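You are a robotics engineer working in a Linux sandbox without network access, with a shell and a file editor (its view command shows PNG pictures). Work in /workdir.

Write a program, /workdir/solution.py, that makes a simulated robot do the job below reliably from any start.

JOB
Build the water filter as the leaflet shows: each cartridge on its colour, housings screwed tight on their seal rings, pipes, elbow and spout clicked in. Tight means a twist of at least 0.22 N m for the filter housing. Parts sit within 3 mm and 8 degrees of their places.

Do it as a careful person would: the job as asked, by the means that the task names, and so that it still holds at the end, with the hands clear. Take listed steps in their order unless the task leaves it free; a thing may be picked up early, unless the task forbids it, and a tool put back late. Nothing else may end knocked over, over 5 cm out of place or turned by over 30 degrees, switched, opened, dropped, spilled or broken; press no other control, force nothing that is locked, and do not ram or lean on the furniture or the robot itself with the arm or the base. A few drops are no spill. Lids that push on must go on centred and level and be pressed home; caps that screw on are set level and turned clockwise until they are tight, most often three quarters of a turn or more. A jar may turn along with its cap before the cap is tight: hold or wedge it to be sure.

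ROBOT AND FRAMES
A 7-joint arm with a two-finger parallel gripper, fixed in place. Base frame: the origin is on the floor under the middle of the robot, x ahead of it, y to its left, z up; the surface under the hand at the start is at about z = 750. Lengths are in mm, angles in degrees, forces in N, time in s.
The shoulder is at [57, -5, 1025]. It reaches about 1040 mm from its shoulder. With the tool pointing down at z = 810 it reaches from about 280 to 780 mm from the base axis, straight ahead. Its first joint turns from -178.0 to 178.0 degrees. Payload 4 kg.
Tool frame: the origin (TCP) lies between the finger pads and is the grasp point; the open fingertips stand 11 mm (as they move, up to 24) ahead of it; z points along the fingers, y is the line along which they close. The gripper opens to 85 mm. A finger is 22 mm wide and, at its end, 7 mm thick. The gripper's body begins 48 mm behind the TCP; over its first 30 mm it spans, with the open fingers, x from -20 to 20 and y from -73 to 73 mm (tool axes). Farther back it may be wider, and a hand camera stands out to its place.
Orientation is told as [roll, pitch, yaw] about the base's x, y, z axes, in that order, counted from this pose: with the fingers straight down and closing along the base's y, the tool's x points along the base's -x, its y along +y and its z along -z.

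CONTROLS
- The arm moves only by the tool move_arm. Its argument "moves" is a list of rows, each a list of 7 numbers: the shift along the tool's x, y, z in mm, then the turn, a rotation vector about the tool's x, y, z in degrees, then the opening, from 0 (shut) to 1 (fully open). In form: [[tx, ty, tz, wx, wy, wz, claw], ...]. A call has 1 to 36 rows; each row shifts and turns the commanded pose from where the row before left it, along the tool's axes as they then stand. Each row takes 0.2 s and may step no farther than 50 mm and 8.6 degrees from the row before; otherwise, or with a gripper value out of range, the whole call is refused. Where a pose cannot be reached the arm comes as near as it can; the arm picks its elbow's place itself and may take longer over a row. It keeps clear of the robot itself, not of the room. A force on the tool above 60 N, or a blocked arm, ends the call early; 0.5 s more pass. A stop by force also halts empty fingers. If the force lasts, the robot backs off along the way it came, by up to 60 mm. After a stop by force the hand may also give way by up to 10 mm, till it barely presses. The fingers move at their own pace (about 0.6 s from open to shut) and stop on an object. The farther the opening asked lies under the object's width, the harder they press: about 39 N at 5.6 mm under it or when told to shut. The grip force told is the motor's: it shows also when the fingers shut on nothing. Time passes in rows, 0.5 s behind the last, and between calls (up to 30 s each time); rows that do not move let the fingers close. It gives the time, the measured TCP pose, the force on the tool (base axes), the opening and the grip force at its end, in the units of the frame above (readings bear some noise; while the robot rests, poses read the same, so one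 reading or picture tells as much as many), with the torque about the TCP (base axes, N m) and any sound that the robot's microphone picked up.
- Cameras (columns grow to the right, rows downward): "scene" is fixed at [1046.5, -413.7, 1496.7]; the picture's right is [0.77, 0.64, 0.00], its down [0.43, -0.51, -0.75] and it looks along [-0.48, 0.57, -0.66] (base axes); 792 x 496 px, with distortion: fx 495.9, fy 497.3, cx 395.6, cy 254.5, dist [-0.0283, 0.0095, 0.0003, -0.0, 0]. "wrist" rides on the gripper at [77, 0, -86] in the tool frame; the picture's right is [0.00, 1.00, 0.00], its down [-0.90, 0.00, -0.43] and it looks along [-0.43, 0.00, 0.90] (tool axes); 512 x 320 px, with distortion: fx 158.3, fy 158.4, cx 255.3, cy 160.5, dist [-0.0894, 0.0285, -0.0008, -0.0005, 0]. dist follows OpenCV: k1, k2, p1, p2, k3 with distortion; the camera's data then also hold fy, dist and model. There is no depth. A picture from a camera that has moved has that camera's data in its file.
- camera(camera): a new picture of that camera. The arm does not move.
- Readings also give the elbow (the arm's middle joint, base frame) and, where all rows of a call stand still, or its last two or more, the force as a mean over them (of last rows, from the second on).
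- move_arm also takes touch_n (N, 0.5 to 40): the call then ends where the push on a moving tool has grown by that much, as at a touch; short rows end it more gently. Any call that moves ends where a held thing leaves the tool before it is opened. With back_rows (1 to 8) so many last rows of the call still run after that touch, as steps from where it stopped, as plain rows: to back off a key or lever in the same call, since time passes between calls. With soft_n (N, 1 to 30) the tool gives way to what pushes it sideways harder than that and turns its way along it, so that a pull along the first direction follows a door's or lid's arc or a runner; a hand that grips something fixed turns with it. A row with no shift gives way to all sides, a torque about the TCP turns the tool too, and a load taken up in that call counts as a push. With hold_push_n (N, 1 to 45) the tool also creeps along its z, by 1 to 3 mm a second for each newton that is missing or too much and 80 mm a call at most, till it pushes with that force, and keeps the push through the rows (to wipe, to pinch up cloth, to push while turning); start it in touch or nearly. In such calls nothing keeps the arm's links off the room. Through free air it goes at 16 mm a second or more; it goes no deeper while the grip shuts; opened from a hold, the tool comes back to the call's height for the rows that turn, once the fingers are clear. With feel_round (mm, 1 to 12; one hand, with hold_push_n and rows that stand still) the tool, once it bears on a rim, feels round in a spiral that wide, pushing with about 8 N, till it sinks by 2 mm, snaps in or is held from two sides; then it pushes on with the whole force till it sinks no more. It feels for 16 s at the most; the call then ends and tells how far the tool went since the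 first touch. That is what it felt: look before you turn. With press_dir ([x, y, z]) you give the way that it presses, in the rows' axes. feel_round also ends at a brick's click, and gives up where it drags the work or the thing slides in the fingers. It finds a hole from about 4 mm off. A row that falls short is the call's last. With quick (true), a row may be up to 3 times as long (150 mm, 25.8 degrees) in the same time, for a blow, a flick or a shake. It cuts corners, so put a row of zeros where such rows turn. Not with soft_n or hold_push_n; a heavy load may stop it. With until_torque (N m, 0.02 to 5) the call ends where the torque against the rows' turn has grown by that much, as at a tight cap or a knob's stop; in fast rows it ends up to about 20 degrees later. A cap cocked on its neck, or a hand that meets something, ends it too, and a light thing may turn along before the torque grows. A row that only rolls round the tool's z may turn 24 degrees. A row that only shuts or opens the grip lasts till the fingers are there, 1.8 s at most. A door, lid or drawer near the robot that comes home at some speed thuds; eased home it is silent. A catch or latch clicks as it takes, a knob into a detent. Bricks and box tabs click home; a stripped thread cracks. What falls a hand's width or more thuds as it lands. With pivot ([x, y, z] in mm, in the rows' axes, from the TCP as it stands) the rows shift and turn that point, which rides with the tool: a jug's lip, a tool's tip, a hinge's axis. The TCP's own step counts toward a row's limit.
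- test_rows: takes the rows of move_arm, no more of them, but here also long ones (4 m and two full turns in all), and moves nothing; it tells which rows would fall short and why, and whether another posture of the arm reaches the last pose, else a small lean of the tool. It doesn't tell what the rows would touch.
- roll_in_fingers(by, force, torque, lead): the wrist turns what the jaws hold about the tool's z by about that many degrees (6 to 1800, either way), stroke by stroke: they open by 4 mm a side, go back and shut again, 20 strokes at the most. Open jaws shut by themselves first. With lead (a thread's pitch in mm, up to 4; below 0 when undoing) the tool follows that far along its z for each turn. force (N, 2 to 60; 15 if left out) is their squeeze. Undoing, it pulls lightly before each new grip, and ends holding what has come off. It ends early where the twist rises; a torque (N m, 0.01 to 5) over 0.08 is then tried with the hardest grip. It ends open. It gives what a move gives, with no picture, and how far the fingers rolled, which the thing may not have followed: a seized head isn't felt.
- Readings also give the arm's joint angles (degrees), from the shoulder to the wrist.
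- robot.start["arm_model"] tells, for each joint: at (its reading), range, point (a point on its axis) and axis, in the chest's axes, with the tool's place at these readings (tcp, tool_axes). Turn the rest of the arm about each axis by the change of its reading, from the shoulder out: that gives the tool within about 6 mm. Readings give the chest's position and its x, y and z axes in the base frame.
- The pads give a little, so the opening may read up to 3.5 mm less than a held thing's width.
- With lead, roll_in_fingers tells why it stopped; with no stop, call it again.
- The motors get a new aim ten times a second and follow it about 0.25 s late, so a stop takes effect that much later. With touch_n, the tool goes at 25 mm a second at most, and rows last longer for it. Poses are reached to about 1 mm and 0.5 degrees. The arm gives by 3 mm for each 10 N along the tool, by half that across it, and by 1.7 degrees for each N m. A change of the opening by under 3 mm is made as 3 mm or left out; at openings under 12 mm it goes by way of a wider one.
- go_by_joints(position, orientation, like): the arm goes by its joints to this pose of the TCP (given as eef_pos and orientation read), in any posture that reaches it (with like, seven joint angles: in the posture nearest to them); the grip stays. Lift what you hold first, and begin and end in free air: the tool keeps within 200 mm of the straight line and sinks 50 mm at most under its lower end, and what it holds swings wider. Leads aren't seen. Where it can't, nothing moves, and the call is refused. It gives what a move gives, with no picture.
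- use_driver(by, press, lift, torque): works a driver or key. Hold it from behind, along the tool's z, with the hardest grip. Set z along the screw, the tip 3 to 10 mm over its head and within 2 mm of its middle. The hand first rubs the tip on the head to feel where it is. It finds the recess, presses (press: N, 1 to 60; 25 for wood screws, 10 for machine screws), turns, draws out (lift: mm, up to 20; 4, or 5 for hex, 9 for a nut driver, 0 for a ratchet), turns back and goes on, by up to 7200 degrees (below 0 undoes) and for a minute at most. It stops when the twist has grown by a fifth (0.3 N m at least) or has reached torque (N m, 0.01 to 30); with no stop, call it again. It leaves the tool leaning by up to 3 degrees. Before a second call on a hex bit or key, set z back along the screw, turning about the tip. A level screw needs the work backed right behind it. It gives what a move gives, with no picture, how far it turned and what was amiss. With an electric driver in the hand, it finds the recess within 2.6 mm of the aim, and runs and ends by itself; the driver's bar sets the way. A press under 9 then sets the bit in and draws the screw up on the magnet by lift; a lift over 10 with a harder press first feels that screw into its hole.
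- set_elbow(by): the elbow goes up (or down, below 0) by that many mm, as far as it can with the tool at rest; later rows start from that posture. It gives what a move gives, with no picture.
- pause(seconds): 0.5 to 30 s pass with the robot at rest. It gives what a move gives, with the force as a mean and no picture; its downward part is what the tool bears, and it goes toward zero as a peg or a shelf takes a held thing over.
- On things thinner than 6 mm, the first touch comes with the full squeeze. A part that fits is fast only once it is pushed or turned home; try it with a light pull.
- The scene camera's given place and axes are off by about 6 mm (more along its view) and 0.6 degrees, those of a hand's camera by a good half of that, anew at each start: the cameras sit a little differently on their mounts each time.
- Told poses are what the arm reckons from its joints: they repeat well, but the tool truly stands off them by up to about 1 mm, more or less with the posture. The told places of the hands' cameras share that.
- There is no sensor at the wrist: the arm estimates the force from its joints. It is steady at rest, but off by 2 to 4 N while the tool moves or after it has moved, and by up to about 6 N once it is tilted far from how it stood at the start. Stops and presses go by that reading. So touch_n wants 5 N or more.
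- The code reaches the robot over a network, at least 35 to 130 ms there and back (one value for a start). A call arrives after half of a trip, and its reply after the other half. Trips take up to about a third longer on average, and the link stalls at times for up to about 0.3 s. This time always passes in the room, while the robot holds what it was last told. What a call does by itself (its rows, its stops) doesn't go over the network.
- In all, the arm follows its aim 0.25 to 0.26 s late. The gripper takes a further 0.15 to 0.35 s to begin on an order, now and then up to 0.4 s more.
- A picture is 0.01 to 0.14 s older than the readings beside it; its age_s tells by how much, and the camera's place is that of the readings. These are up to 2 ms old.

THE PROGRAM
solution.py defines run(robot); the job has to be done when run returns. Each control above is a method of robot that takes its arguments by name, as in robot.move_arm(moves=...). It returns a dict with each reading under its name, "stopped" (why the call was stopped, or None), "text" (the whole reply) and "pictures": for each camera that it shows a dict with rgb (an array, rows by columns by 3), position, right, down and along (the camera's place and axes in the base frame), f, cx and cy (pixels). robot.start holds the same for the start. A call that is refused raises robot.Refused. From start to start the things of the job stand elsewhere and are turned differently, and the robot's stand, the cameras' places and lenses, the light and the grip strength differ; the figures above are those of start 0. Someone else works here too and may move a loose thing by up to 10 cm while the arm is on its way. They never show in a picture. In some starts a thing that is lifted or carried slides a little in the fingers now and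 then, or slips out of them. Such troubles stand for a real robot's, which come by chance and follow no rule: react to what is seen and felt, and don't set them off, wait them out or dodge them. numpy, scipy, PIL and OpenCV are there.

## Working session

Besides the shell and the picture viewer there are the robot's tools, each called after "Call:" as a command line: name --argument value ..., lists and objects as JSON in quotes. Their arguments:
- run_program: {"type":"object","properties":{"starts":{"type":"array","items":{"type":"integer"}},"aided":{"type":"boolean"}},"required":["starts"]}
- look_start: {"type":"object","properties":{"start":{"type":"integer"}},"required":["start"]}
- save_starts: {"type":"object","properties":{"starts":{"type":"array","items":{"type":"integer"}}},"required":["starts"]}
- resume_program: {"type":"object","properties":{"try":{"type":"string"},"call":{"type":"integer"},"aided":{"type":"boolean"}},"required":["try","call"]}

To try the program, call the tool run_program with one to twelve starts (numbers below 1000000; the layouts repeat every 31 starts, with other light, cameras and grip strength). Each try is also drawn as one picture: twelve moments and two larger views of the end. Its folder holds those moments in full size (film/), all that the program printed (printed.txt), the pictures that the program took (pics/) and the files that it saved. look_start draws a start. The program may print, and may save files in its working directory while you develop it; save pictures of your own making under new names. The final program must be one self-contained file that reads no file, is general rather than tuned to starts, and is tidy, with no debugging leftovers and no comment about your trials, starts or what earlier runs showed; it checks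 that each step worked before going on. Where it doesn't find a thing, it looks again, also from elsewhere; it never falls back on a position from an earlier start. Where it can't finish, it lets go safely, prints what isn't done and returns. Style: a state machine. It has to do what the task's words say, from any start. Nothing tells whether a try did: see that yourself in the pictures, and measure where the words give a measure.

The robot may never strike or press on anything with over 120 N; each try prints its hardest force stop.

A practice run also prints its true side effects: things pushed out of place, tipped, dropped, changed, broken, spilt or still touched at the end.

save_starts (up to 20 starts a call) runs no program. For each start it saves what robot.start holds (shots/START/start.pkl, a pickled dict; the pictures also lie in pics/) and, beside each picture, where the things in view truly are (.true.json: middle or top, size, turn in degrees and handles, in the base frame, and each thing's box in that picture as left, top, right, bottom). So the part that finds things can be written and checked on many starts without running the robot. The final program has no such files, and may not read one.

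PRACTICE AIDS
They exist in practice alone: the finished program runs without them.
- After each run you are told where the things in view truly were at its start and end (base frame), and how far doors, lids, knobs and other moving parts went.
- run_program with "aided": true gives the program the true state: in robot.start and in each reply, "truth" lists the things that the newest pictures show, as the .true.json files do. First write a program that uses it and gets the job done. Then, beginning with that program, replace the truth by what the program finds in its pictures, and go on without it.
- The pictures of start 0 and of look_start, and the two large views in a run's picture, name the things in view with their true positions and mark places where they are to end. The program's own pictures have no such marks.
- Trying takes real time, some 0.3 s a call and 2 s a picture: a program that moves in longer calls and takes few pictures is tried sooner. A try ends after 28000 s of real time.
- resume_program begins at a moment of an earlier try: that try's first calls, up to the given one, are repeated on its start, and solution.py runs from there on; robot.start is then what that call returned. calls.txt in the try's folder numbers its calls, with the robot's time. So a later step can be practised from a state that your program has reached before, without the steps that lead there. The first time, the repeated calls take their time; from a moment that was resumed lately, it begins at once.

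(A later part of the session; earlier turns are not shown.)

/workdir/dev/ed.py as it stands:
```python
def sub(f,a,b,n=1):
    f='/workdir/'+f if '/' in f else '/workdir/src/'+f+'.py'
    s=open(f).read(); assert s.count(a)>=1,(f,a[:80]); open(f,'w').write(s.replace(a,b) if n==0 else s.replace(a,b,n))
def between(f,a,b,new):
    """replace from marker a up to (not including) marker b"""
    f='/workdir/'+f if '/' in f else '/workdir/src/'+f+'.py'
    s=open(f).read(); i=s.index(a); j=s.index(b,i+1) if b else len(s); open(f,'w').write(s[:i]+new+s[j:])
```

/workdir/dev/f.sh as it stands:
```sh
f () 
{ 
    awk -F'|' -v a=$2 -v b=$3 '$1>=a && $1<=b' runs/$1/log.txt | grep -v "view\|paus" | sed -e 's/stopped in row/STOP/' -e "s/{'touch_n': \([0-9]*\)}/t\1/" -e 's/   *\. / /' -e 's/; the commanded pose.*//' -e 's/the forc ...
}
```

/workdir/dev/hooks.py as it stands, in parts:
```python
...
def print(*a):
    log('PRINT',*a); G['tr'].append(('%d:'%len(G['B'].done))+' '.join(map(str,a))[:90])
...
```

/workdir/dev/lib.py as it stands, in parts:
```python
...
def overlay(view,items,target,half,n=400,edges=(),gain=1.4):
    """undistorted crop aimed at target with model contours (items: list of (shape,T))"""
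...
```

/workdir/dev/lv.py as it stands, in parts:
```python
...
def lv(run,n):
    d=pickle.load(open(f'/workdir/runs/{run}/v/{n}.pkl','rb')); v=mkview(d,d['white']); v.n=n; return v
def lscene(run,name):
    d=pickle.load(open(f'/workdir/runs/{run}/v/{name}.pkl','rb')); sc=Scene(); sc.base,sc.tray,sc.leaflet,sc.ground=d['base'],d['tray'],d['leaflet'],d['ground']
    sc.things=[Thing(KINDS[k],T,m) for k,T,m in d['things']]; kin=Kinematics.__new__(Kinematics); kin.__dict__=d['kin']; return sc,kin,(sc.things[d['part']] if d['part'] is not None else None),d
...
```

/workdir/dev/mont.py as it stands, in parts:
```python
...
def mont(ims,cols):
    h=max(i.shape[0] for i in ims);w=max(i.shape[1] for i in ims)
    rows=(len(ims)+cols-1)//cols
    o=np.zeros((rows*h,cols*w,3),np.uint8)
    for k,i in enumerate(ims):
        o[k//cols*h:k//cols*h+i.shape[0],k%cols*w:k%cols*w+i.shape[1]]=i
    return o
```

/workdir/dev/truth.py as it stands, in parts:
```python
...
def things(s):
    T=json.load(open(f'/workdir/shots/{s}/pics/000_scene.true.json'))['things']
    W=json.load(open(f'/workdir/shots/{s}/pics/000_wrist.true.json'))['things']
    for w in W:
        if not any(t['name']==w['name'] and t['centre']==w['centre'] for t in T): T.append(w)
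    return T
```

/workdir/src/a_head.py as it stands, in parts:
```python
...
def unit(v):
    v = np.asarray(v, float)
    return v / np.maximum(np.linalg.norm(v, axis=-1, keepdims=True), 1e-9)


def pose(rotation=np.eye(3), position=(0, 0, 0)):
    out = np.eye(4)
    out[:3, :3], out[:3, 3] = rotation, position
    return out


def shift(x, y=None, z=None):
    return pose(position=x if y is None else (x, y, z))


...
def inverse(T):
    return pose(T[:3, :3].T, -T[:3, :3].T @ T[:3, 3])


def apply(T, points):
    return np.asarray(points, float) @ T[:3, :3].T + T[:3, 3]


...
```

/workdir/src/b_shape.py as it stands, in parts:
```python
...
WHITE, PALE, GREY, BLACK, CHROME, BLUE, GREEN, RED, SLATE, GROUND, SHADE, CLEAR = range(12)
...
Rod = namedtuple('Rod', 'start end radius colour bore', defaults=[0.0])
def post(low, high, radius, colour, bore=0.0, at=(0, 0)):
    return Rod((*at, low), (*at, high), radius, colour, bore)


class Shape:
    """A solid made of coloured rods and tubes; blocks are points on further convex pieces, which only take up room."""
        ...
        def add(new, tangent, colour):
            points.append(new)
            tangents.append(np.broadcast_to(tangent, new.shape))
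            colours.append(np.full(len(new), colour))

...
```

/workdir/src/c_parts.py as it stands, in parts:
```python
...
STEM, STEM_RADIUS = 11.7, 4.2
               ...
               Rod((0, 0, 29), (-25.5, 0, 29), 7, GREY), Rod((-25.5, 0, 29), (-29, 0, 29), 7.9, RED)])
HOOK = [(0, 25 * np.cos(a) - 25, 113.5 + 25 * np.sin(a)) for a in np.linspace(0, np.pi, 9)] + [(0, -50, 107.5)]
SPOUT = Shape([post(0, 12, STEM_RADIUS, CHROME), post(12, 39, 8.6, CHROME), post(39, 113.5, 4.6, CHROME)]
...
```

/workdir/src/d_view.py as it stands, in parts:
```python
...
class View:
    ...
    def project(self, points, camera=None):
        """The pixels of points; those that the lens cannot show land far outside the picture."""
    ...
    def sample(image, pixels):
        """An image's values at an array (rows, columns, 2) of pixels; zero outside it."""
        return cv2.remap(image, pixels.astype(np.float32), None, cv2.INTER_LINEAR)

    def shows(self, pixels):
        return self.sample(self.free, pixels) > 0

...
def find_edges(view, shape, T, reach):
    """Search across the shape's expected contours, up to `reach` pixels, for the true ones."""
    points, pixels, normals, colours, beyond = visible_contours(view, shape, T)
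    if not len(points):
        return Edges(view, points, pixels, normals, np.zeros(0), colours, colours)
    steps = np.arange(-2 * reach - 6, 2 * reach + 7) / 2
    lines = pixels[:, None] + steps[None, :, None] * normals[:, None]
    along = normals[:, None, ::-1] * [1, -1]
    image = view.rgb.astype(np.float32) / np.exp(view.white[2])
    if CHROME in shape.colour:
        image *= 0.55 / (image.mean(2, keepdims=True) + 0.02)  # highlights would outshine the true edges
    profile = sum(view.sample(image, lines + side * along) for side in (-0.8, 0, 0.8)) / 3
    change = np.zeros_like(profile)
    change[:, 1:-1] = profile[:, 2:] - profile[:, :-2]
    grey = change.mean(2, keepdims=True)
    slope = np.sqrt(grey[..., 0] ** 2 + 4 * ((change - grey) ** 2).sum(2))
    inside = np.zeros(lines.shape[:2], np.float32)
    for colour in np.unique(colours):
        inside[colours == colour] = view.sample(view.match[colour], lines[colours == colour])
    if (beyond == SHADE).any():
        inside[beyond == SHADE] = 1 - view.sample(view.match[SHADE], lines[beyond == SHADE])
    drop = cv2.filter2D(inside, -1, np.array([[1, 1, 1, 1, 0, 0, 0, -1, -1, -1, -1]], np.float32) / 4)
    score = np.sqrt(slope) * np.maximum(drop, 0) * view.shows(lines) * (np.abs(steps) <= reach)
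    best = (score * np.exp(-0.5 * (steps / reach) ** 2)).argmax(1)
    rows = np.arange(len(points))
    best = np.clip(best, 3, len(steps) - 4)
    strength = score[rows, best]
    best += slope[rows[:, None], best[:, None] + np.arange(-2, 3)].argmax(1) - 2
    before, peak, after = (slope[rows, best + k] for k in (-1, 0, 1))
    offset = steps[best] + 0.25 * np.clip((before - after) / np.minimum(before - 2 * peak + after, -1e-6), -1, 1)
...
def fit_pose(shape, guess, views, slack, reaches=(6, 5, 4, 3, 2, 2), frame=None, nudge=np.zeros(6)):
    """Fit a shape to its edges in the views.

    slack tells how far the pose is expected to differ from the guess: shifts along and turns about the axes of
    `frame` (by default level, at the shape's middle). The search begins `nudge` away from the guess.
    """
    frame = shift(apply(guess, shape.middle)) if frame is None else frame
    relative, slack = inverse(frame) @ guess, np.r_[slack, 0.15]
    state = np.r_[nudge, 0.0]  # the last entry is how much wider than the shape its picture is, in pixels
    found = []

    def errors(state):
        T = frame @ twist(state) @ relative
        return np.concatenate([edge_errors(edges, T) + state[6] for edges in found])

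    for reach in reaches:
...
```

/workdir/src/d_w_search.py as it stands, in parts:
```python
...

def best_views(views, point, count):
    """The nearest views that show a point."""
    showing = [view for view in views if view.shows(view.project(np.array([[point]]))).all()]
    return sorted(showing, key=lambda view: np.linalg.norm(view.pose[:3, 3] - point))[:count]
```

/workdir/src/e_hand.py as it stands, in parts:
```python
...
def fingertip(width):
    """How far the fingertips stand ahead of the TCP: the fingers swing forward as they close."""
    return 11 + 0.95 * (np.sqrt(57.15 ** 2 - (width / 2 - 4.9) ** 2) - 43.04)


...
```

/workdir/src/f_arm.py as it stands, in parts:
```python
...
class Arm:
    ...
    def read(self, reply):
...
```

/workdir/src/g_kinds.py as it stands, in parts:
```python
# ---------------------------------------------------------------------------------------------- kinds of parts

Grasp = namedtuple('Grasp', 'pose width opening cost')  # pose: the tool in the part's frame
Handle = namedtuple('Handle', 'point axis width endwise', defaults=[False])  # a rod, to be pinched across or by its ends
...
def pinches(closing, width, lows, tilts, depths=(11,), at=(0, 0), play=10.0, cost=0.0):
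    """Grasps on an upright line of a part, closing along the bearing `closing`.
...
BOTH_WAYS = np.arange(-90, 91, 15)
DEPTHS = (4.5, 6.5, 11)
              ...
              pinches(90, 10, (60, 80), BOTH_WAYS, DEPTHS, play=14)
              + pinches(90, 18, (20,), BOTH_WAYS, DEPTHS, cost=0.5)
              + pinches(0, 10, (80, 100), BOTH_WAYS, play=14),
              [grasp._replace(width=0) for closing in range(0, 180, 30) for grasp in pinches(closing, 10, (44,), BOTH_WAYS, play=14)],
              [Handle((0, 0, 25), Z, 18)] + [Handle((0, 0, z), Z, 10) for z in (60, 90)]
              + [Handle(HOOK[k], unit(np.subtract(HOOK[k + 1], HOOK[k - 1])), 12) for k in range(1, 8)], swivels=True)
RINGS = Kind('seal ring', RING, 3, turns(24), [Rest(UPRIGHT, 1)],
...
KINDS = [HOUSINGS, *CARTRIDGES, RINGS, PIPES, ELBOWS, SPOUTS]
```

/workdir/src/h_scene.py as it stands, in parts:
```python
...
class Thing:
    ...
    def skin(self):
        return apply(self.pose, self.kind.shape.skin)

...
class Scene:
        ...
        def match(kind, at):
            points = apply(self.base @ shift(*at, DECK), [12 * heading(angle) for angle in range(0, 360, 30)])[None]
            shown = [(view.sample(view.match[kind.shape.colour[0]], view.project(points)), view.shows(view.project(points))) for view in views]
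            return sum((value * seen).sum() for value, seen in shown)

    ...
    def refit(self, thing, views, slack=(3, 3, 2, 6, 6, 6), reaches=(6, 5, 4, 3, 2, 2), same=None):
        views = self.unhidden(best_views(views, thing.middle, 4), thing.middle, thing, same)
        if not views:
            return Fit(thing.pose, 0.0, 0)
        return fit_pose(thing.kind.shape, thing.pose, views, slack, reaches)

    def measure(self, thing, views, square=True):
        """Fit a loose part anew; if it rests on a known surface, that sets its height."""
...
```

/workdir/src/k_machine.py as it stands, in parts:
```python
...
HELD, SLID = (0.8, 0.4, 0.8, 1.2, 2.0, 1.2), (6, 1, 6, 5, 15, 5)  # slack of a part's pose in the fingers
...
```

View /workdir/dev/z.png

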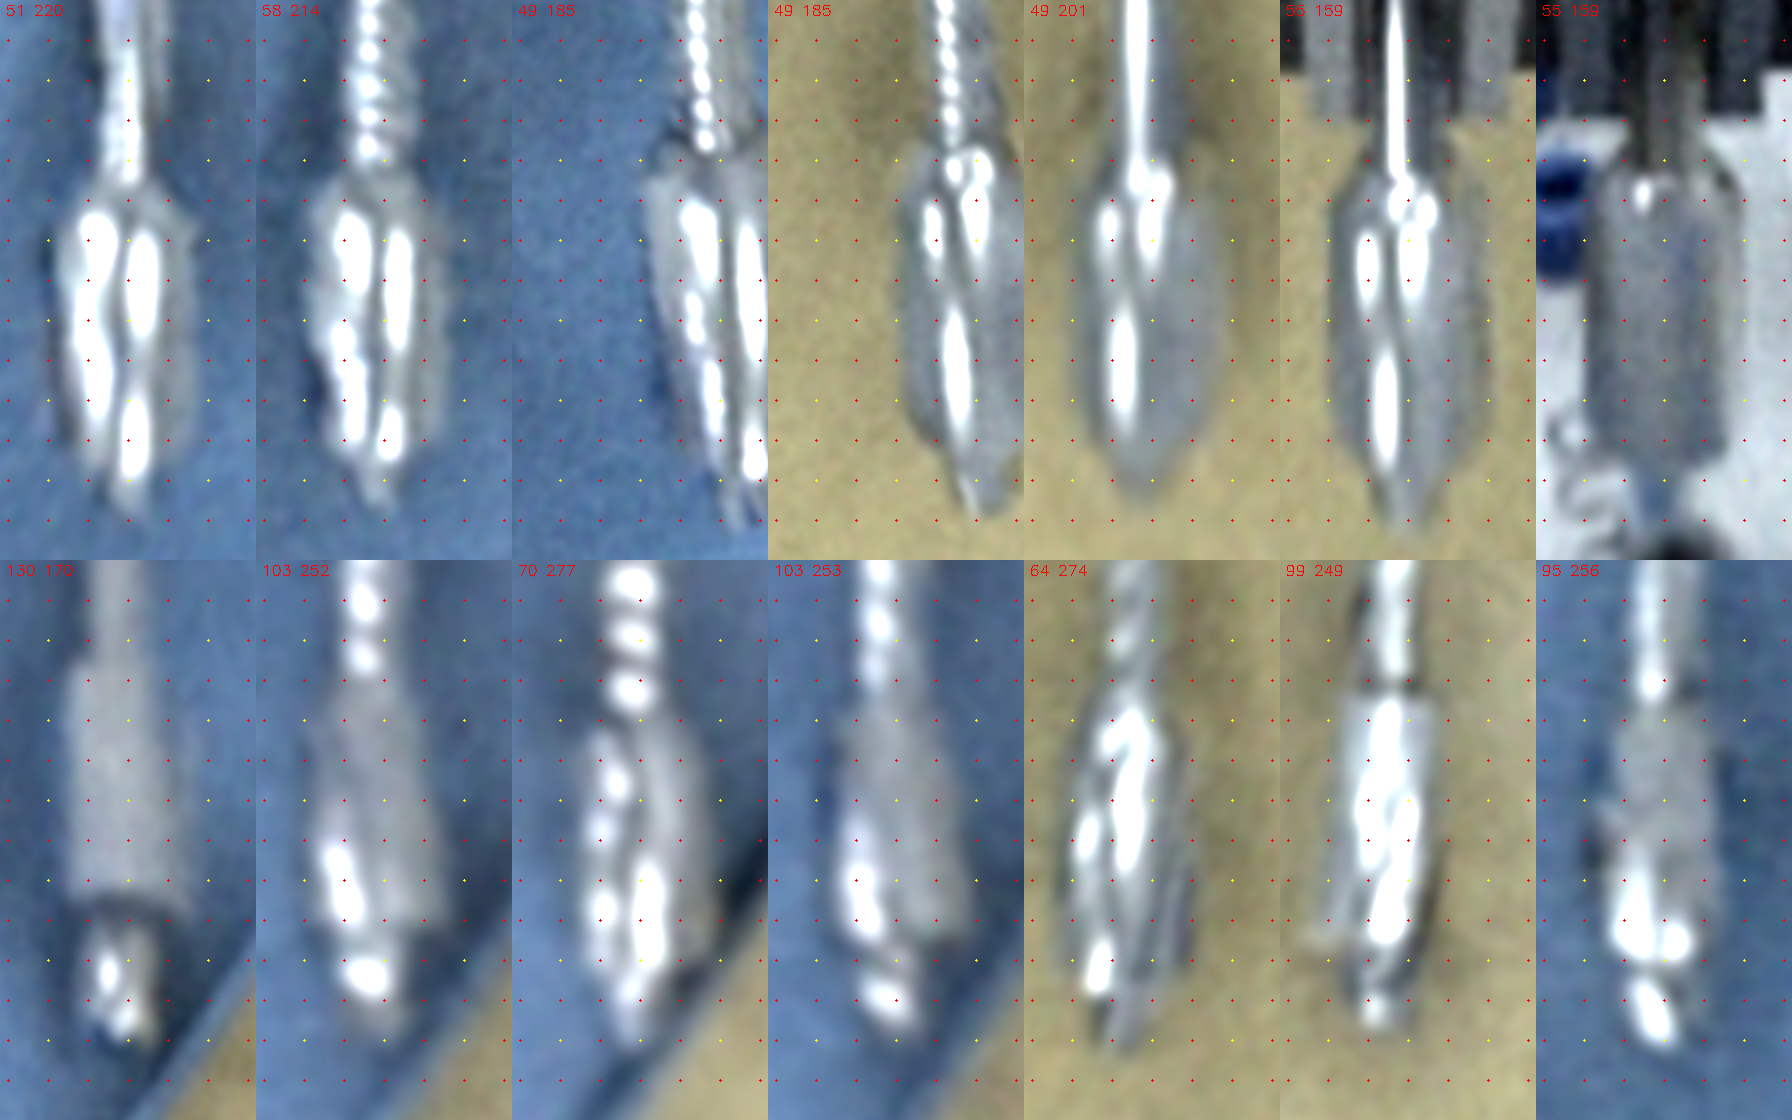

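```bash
cd /workdir; grep -n "SCREW\|PRINT" runs/014_start0/log.txt | cut -c1-100 | tail -12; grep -n "SCREW\|PRINT" runs/014_start22/log.txt | cut -c1-100 | tail -5
```

```text
222:164|253 PRINT SEAT: the seal ring does not go into its seat
445:333|497 PRINT SEAT: the seal ring does not go into its seat
669:503|738 PRINT SEAT: the seal ring does not go into its seat
895:675|1000 PRINT SEAT: the seal ring does not go into its seat
1121:847|1266 PRINT SEAT: the seal ring does not go into its seat
1343:1015|1519 PRINT SEAT: the seal ring does not go into its seat
1566:1185|1771 PRINT SEAT: the seal ring does not go into its seat
1788:1353|2014 PRINT SEAT: the seal ring does not go into its seat
2013:1524|2271 PRINT SEAT: the seal ring does not go into its seat
2015:1524|2271 PRINT Not done: seal ring, sediment cartridge, housing
1535:1135|1771 PRINT PRESS: a move ended early: stopped in row 1: the held thing left the tool; the 
1787:1310|2006 SCREW 2 housing real 2103
1828:1350|2096 PRINT SCREW: the fingers did not close on the cap
1957:1443|2248 SCREW 2 housing real 2362
2033:1514|2414 PRINT The water filter is built.
```

```bash
cd /workdir && . dev/f.sh; f 014_start22 1778 1830 100; f 014_start22 1955 1964 100;  f 014_start22 2010 2033 130
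```

```text
(no output)
```

```bash
cd /workdir && . dev/f.sh; f 014_start22 1300 1350 100; f 014_start22 1443 1450 100;  f 014_start22 1496 1514 130
```

```text
1300  inhand 1.00/61   [1.1 -0.3 1.8 -0.1 -0.5 -0.0]
1300  base 0.89/44 [0.23, -0.02, -0.01, 0.01, 0.0, -0.14]
1301 move 2 t9 p [710.8 321.7 942.9] F [0.5 0.7 -2.0] Mz -0.04 w 34.7   
1303 move 3  p [709.9 321.9 938.6] F [-0.5 0.1 -2.8] Mz -0.02 w 34.7   
1304 move 1  p [709.9 321.8 940.1] F [0.3 0.6 -1.9] Mz 0.04 w 54.3   
1305 move 4  p [696.3 313.9 981.7] F [1.1 -0.4 -1.6] Mz 0.24 w 54.3   
1305 CHECK 2 housing real 2100
1308 move 3  p [682.5 211.9 922.1] F [0.9 0.6 -1.4] Mz 0.29 w 54.3   
1310  base 0.62/293 [0.38, 0.05, -0.12, -0.03, -0.01, 0.22]
1310  atseat 0.93/134 [0.4 0.3 9.8 1.0 -0.2 0.0]
1310 SCREW 2 housing real 2103
1311 move 1  p [682.5 212.3 922.1] F [0.9 0.7 -1.4] Mz 0.27 w 44.5   
1312 move 8  p [707.7 315.6 965.9] F [0.8 0.0 -2.0] Mz 0.19 w 44.5   
1313 move 5 t9 p [716.4 320.6 935.3] F [0.6 -1.3 0.1] Mz 0.18 w 44.5   
1314 move 1  p [716.1 320.3 938.2] F [-0.5 -1.5 3.4] Mz 0.23 w 34.7   
1315 move 15 {'until_torque': 0.4} p [712.1 328.0 937.1] F [-0.3 -2.5 9.0] Mz 0.28 w 34.7   
1316 move 1  p [712.2 327.9 937.1] F [0.5 -1.2 -0.0] Mz 0.25 w 43.7   
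1317 move 16  p [716.2 320.5 933.7] F [0.4 -0.1 3.7] Mz 0.17 w 44.8   
1318 move 1 t9 p [716.3 320.5 933.6] F [-1.1 -0.2 2.4] Mz 0.17 w 44.5   
1319 move 1  p [716.5 319.4 937.8] F [-1.8 -1.6 6.1] Mz 0.09 w 34.7   
1320 move 15 {'until_torque': 0.4} p [711.5 328.7 936.9] F [-4.1 -3.8 10.5] Mz 0.21 w 34.7   
1321 move 1  p [711.5 328.6 936.8] F [-0.6 -1.1 -1.1] Mz 0.21 w 44.5   
1322 move 16  p [716.8 321.1 933.3] F [-1.9 -0.3 7.1] Mz 0.14 w 45.1   
1323 move 1 t9 p [716.9 321.1 933.3] F [-1.6 0.9 4.5] Mz 0.15 w 45.1   
1324 move 1  p [716.8 319.6 937.9] F [-2.8 -0.7 7.4] Mz 0.19 w 34.7   
1325 move 15 {'until_torque': 0.4} p [712.2 328.8 936.9] F [-4.4 -2.1 14.4] Mz -0.07 w 34.7   
1326 move 1  p [712.7 329.0 936.0] F [-0.4 -0.6 -0.3] Mz 0.05 w 44.5   
1327 move 16  p [716.7 320.2 932.9] F [-1.2 -0.2 6.5] Mz 0.07 w 45.6   
1328 move 1 t9 p [716.8 320.3 932.9] F [-1.3 0.1 4.5] Mz 0.10 w 45.1   
1329 move 1  p [716.9 318.9 937.7] F [-1.6 -1.4 7.6] Mz 0.17 w 34.4   
1330 move 15 {'until_torque': 0.4} p [711.9 329.1 936.9] F [-2.6 -2.2 14.5] Mz 0.17 w 34.4   
1331 move 1  p [711.8 329.1 936.9] F [0.1 -0.7 -0.5] Mz 0.17 w 44.5   
1332 move 16  p [717.1 320.2 932.4] F [-2.7 -1.1 9.1] Mz 0.14 w 45.9   
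1333 move 1 t9 p [717.1 320.2 932.5] F [-2.1 -0.8 6.2] Mz 0.14 w 45.9   
1334 move 1  p [717.3 318.8 937.9] F [-1.8 -1.4 8.7] Mz 0.25 w 34.4   
1335 move 15 {'until_torque': 0.4} p [711.8 329.5 936.6] F [-1.9 -2.6 15.1] Mz 0.33 w 34.4   
1336 move 1  p [711.7 329.5 936.5] F [-0.7 -1.9 -0.9] Mz 0.30 w 44.5   
1337 move 16  p [717.3 319.4 932.3] F [-0.1 -1.2 10.6] Mz 0.11 w 45.6   
1338 move 1 t9 p [717.4 319.4 932.3] F [0.0 -1.8 7.6] Mz 0.09 w 45.6   
1339 move 1  p [717.5 318.1 937.5] F [-0.1 -3.4 9.9] Mz 0.24 w 34.4   
1340 move 15 {'until_torque': 0.4} p [711.0 330.0 936.6] F [-1.3 -1.7 15.5] Mz 0.19 w 34.4   
1341 move 1  p [711.0 330.0 936.5] F [-0.8 -0.5 -1.4] Mz 0.18 w 44.5   
1342 move 16  p [717.3 318.9 932.1] F [1.5 -3.0 10.1] Mz 0.06 w 45.9   
1343 move 1 t9 p [717.6 319.0 932.2] F [1.4 -3.7 6.3] Mz 0.12 w 45.6   
1344 move 1  p [717.5 317.8 937.3] F [1.2 -4.3 8.6] Mz 0.23 w 34.4   
1345 move 15 {'until_torque': 0.4} p [710.8 330.9 936.2] F [-0.6 -4.0 16.7] Mz 0.23 w 34.4   
1346 move 1  p [710.8 330.7 936.0] F [0.7 -1.6 -0.6] Mz 0.22 w 44.5   
1347 move 16  p [717.6 319.0 931.9] F [1.3 -2.7 9.8] Mz 0.02 w 46.5   
1348 move 1 t9 p [717.8 319.2 932.0] F [0.7 -5.2 6.3] Mz 0.03 w 45.9   
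1349 move 1  p [717.5 318.8 934.9] F [1.8 -4.9 7.4] Mz 0.08 w 41.2   
1350 move 1  p [717.5 317.9 937.6] F [0.7 -0.7 -1.7] Mz 0.13 w 44.5   
1350 PRINT SCREW: the fingers did not close on the cap
1350 RECOVER 2 housing real 2219
1443  base 0.79/365 [0.24, -0.16, 0.17, -0.06, -0.01, -0.01]
1443  atseat 0.79/174 [-0.7 0.3 10.0 1.3 0.5 0.0]
1443 SCREW 2 housing real 2362
1444 move 1  p [686.6 212.1 912.4] F [-0.9 -1.3 -1.7] Mz 0.20 w 44.8   
1445 move 1  p [686.1 212.1 924.1] F [0.3 -0.8 -1.4] Mz 0.12 w 44.8   
1446 move 10  p [711.5 315.4 967.0] F [2.1 1.1 -1.4] Mz 0.24 w 44.8   
1447 move 5 t9 p [719.9 318.4 935.8] F [2.4 -0.2 -0.7] Mz 0.25 w 44.8   
1448 move 1  p [718.8 317.6 938.6] F [-0.6 -1.9 1.5] Mz 0.26 w 33.9   
1449 move 17 {'until_torque': 0.4} p [711.6 331.9 937.4] F [-7.2 -3.5 7.7] Mz 0.25 w 33.9   
1450 move 1  p [711.4 331.9 937.4] F [-0.9 -1.1 -0.9] Mz 0.25 w 44.0   
1496 move 18  p [718.7 318.6 935.5] F [1.4 -0.4 -1.1] Mz 0.18 w 44.0   
1497 move 1 t9 p [719.8 317.7 935.4] F [0.9 -0.6 -1.4] Mz 0.20 w 44.0   
1498 move 1  p [720.5 317.5 936.6] F [2.5 0.0 -0.1] Mz 0.21 w 34.4   
1499 move 17 {'until_torque': 0.4} p [712.4 332.2 935.5] F [1.1 -1.2 2.3] Mz 0.37 w 33.9   
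1500 move 1  p [712.3 332.2 935.2] F [-0.0 -1.4 -1.2] Mz 0.32 w 44.0   
1501 move 18  p [719.5 318.2 935.8] F [0.7 1.4 -0.8] Mz 0.11 w 44.5   
1502 move 1 t9 p [720.2 318.3 936.2] F [0.8 1.6 -0.5] Mz 0.12 w 44.0   
1503 move 1  p [720.4 318.0 937.8] F [1.8 1.1 0.0] Mz 0.04 w 34.7   
1504 move 17 {'until_torque': 0.4} p [710.8 329.3 936.7] F [-0.8 -0.9 1.0] Mz 0.03 w 34.7 STOP 16: the torque grew by the amount a
1505 move 1  p [710.7 329.2 936.5] F [-0.6 -0.7 -0.8] Mz 0.20 w 44.8   
1506 move 3  p [711.3 328.8 971.4] F [0.5 -0.4 -1.3] Mz 0.03 w 44.8   
1507 move 6  p [611.4 378.1 924.1] F [0.8 -1.4 -0.9] Mz 0.13 w 44.8   
1510 move 5  p [685.6 214.0 923.7] F [0.5 0.7 -1.2] Mz 0.05 w 44.8   
1512  base 0.73/360 [0.88, 1.33, -0.27, -0.03, 0.07, 0.13]
1512  atseat 0.75/165 [0.0 0.6 1.1 1.3 0.0 0.0]
1512 NEXT_STEP 3  real 2580
1512 INSPECT 3  real 2580
1513 move 1  p [685.7 213.8 923.1] F [0.3 0.6 -1.3] Mz 0.02 w 84.8   
1514 move 5  p [563.8 324.3 990.4] F [1.4 -0.6 -1.0] Mz 0.19 w 84.8   
1514 PRINT The water filter is built.
```

```bash
cd /workdir && cat runs/*/log.txt | grep -o "stopped in row [0-9]*: .*" | sed 's/row [0-9]*/row/' | sed 's/[0-9][0-9.]*/N/g' | cut -c1-260 | sort | uniq -c | sort -rn | head; grep -h "short" runs/*/log.txt | cut -c60-330 | head -3; grep -n "roll" runs/008_start*/printed.txt | cut -c1-330 | head -8; grep -c . runs/008_start*/calls.txt; grep roll runs/008_start*/calls.txt | cut -c1-200
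```

```text
     30 stopped in row: the force on the tool changed by as much as was asked; the commanded pose now lies on the row's line, as far along as the tool got  
      7 stopped in row: it sank and bears again, or is held from two sides; the commanded pose is now the measured one  []
      1 stopped in row: the torque grew by the amount asked; the commanded pose is now the measured one  
      1 stopped in row: the held thing left the tool; the commanded pose is now the measured one {'stopped in row N': 'the held thing left the tool; the commanded pose is now the measured one'}
      1 stopped in row: the held thing left the tool; the commanded pose is now the measured one  
      1 stopped in row: the held thing left the tool; the commanded pose is now the measured one
runs/008_start29/calls.txt:253
runs/008_start60/calls.txt:153
runs/008_start91/calls.txt:116
runs/008_start60/calls.txt:147 247.9 s roll_in_fingers
runs/008_start60/calls.txt:149 276.7 s roll_in_fingers
```

```bash
cd /workdir && cat dev/ed.py && cat > /tmp/e1.py <<'E'
import sys; sys.path.insert(0,'dev')
from ed import *
# ---- spout model
f='src/c_parts.py'
between(f,"HOOK = [","RING = ",'''HOOK = [(0, -y, z) for y, z in ((0, 120), (5, 132), (17, 139), (39, 139), (47.5, 133.5), (50.5, 125), (50.5, 111))]
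SPOUT = Shape([post(0, 12, STEM_RADIUS, CHROME), post(12, 30, 9.4, CHROME), post(30, 39, 8.4, CHROME), post(39, 42, 6.8, CHROME),
               post(42, 120, 4.8, CHROME)] + [Rod(start, end, 4.8, CHROME) for start, end in zip(HOOK, HOOK[1:])])
''')
f='src/g_kinds.py'
sub(f,"+ pinches(90, 18, (20,), BOTH_WAYS, DEPTHS, cost=0.5)","+ pinches(90, 18.5, (20,), BOTH_WAYS, DEPTHS, cost=0.5)")
sub(f,"[Handle((0, 0, 25), Z, 18)]","[Handle((0, 0, 25), Z, 18.5)]")
sub(f,"+ [Handle(HOOK[k], unit(np.subtract(HOOK[k + 1], HOOK[k - 1])), 12) for k in range(1, 8)], swivels=True)",
      "+ [Handle(np.add(a, b) / 2, unit(np.subtract(b, a)), width) for a, b, width in zip(HOOK, HOOK[1:], (13, 14, 10, 17, 16, 11))],\n              swivels=True)")
sub(f,"pinches(closing, 10, (44,), BOTH_WAYS, play=14)","pinches(closing, 10, (43,), BOTH_WAYS, play=14)")
# ---- chrome on white
f='src/d_view.py'
between(f,"    if CHROME in shape.colour:\n        image *=","    change = np.zeros_like(profile)",'''    profile = sum(view.sample(image, lines + side * along) for side in (-0.8, 0, 0.8)) / 3
    on_white = (colours == CHROME) & (view.sample(view.match[WHITE], lines[:, -8:]).min(1) > 0.6)
    shiny = (colours == CHROME) & ~on_white
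    profile[shiny] *= 0.55 / (profile[shiny].mean(2, keepdims=True) + 0.02)  # highlights would outshine the true edges
''')
sub(f,"    drop = cv2.filter2D(","    if on_white.any():\n        inside[on_white] = np.minimum(2 * view.sample(view.match[SHADE], lines[on_white]), 1)\n    drop = cv2.filter2D(")
sub(f,"relative, slack = inverse(frame) @ guess, np.r_[slack, 0.15]","relative, slack = inverse(frame) @ guess, np.r_[slack, 0.6 if CHROME in shape.colour else 0.15]")
f='src/d_w_search.py'
between(f,"def best_views(","\n\n# ------",'''def best_views(views, points, count):
    """The nearest views that show a good share of the points."""
    showing = [view for view in views if view.shows(view.project(points[None])).mean() > 0.25]
    return sorted(showing, key=lambda view: np.linalg.norm(view.pose[:3, 3] - points.mean(0)))[:count]
''') if "\n\n# ------" in open(f).read().split("def best_views(")[1] else None
s=open(f).read(); i=s.index("def best_views(")
if 'good share' not in s: open(f,'w').write(s[:i]+'''def best_views(views, points, count):
    """The nearest views that show a good share of the points."""
    showing = [view for view in views if view.shows(view.project(points[None])).mean() > 0.25]
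    return sorted(showing, key=lambda view: np.linalg.norm(view.pose[:3, 3] - points.mean(0)))[:count]


''')
sub('src/h_scene.py',"best_views(views, thing.middle, 4)","best_views(views, thing.skin[::7], 4)")
E
python3 /tmp/e1.py; tail -c 300 src/d_w_search.py; head -3 src/e_hand.py
cat > dev/t.py <<'E'
exec(open('/workdir/dev/lv.py').read().split("if __name__")[0])
ims=[]
def show(v,T): ims.append(overlay(v,[(SPOUT,T)],apply(T,(0,-10,60)),75,n=400,gain=1.2))
for r,ns in (('014_start6',(45,46,47)),('014_start16',(17,18,19)),('014_start16',(20,21,22)),('014_start16',(23,24,25)),('014_start6',(50,51,52))):
    V=[lv(r,n) for n in ns]; d=V[-1].d
    sc,kin,_,_=lscene(r,'step0'); sc.base=d['base']; sc.things=[Thing(KINDS[k],T) for k,T in d['things']]; t=sc.things[d['part']]
    for vs in (V[:2],V):
        f=sc.measure(t,vs); print(r,len(vs),'%.2f'%f.support,f.pose[:3,3],f.pose[2,:3])
    t.pose=f.pose; print('  near %.2f/%d'%sc.refit(t,V[2:],(0.7, 0.7, 0.5, 1, 1, 1), (3, 2),t)[1:]); show(V[2],f.pose)
# in hand
old=d['things'][d['part']][1]
tool=lv(r,53).tool.copy(); tool[:3,3]=[139.1,610.8,773.0]
g=inverse(tool)@f.pose; g[1,3]-= (g@[0,0,80,1])[1]
print('prior tip',g[:3,3],g[:3,2])
for n in (53,54,55,56,57):
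    v=lv(r,n); pads=v.tool@shift(0,0,fingertip(10)-6)
    a=fit_pose(SPOUT,v.tool@g,[v],HELD,(4,3,2,2),pads); b=fit_pose(SPOUT,v.tool@g,[v],SLID,frame=pads)
    print(n,*['%.2f %s %s'%(q.support,(inverse(v.tool)@q.pose)[:3,3],(inverse(v.tool)@q.pose)[:3,2]) for q in (a,b)])
    ims.append(overlay(v,[(SPOUT,a.pose)],apply(a.pose,(0,0,25)),40,n=400,gain=1.2))
cv2.imwrite('dev/z.png',mont(ims,5))
E
python3 dev/t.py
```

```text
def sub(f,a,b,n=1):
    f='/workdir/'+f if '/' in f else '/workdir/src/'+f+'.py'
    s=open(f).read(); assert s.count(a)>=1,(f,a[:80]); open(f,'w').write(s.replace(a,b) if n==0 else s.replace(a,b,n))
def between(f,a,b,new):
    """replace from marker a up to (not including) marker b"""
    f='/workdir/'+f if '/' in f else '/workdir/src/'+f+'.py'
    s=open(f).read(); i=s.index(a); j=s.index(b,i+1) if b else len(s); open(f,'w').write(s[:i]+new+s[j:])
best_views(views, points, count):
    """The nearest views that show a good share of the points."""
    showing = [view for view in views if view.shows(view.project(points[None])).mean() > 0.25]
    return sorted(showing, key=lambda view: np.linalg.norm(view.pose[:3, 3] - points.mean(0)))[:count]


# ---------------------------------------------------------------------------------------------- the hand

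FULL_WIDTH = 85.0
014_start6 2 0.78 [761.76 106.14 764.42] [ 1.   -0.03 -0.01]
014_start6 3 0.72 [760.66 105.07 763.27] [1.   0.06 0.07]
  near 0.72/189
014_start16 2 0.74 [861.13   8.76 774.5 ] [-0.99 -0.03 -0.11]
014_start16 3 0.68 [861.39   7.74 769.48] [-0.97 -0.21 -0.08]
  near 0.65/122
014_start16 2 0.78 [861.7    7.29 768.66] [-0.99 -0.13 -0.07]
014_start16 3 0.69 [861.59   7.07 765.72] [-0.97 -0.22 -0.05]
  near 0.62/128
014_start16 2 0.76 [861.67   8.42 768.71] [-1.   -0.03 -0.07]
014_start16 3 0.70 [861.44   8.25 765.58] [-1.   -0.08 -0.05]
  near 0.61/122
014_start6 2 0.84 [220.48 607.63 759.3 ] [1.   0.02 0.  ]
014_start6 3 0.78 [219.95 607.37 759.19] [1.   0.05 0.01]
  near 0.73/131
prior tip [25.4   0.05 78.06] [-0.46 -0.   -0.89]
53 0.60 [24.8  -0.18 78.1 ] [-0.46  0.01 -0.89] 0.58 [22.   -0.7  81.57] [-0.39  0.02 -0.92]
54 0.69 [24.01 -0.03 78.69] [-0.44  0.01 -0.9 ] 0.70 [20.19 -0.35 81.43] [-0.32  0.02 -0.95]
55 0.53 [26.03  1.72 78.67] [-0.47 -0.02 -0.88] 0.64 [29.06  2.04 76.85] [-0.47 -0.02 -0.88]
56 0.59 [24.41  0.31 78.13] [-0.45  0.01 -0.89] 0.53 [18.06 -0.21 81.57] [-0.29  0.02 -0.96]
57 0.53 [24.56  0.34 79.24] [-0.45  0.   -0.89] 0.52 [21.79  0.16 80.59] [-0.36  0.01 -0.93]
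```

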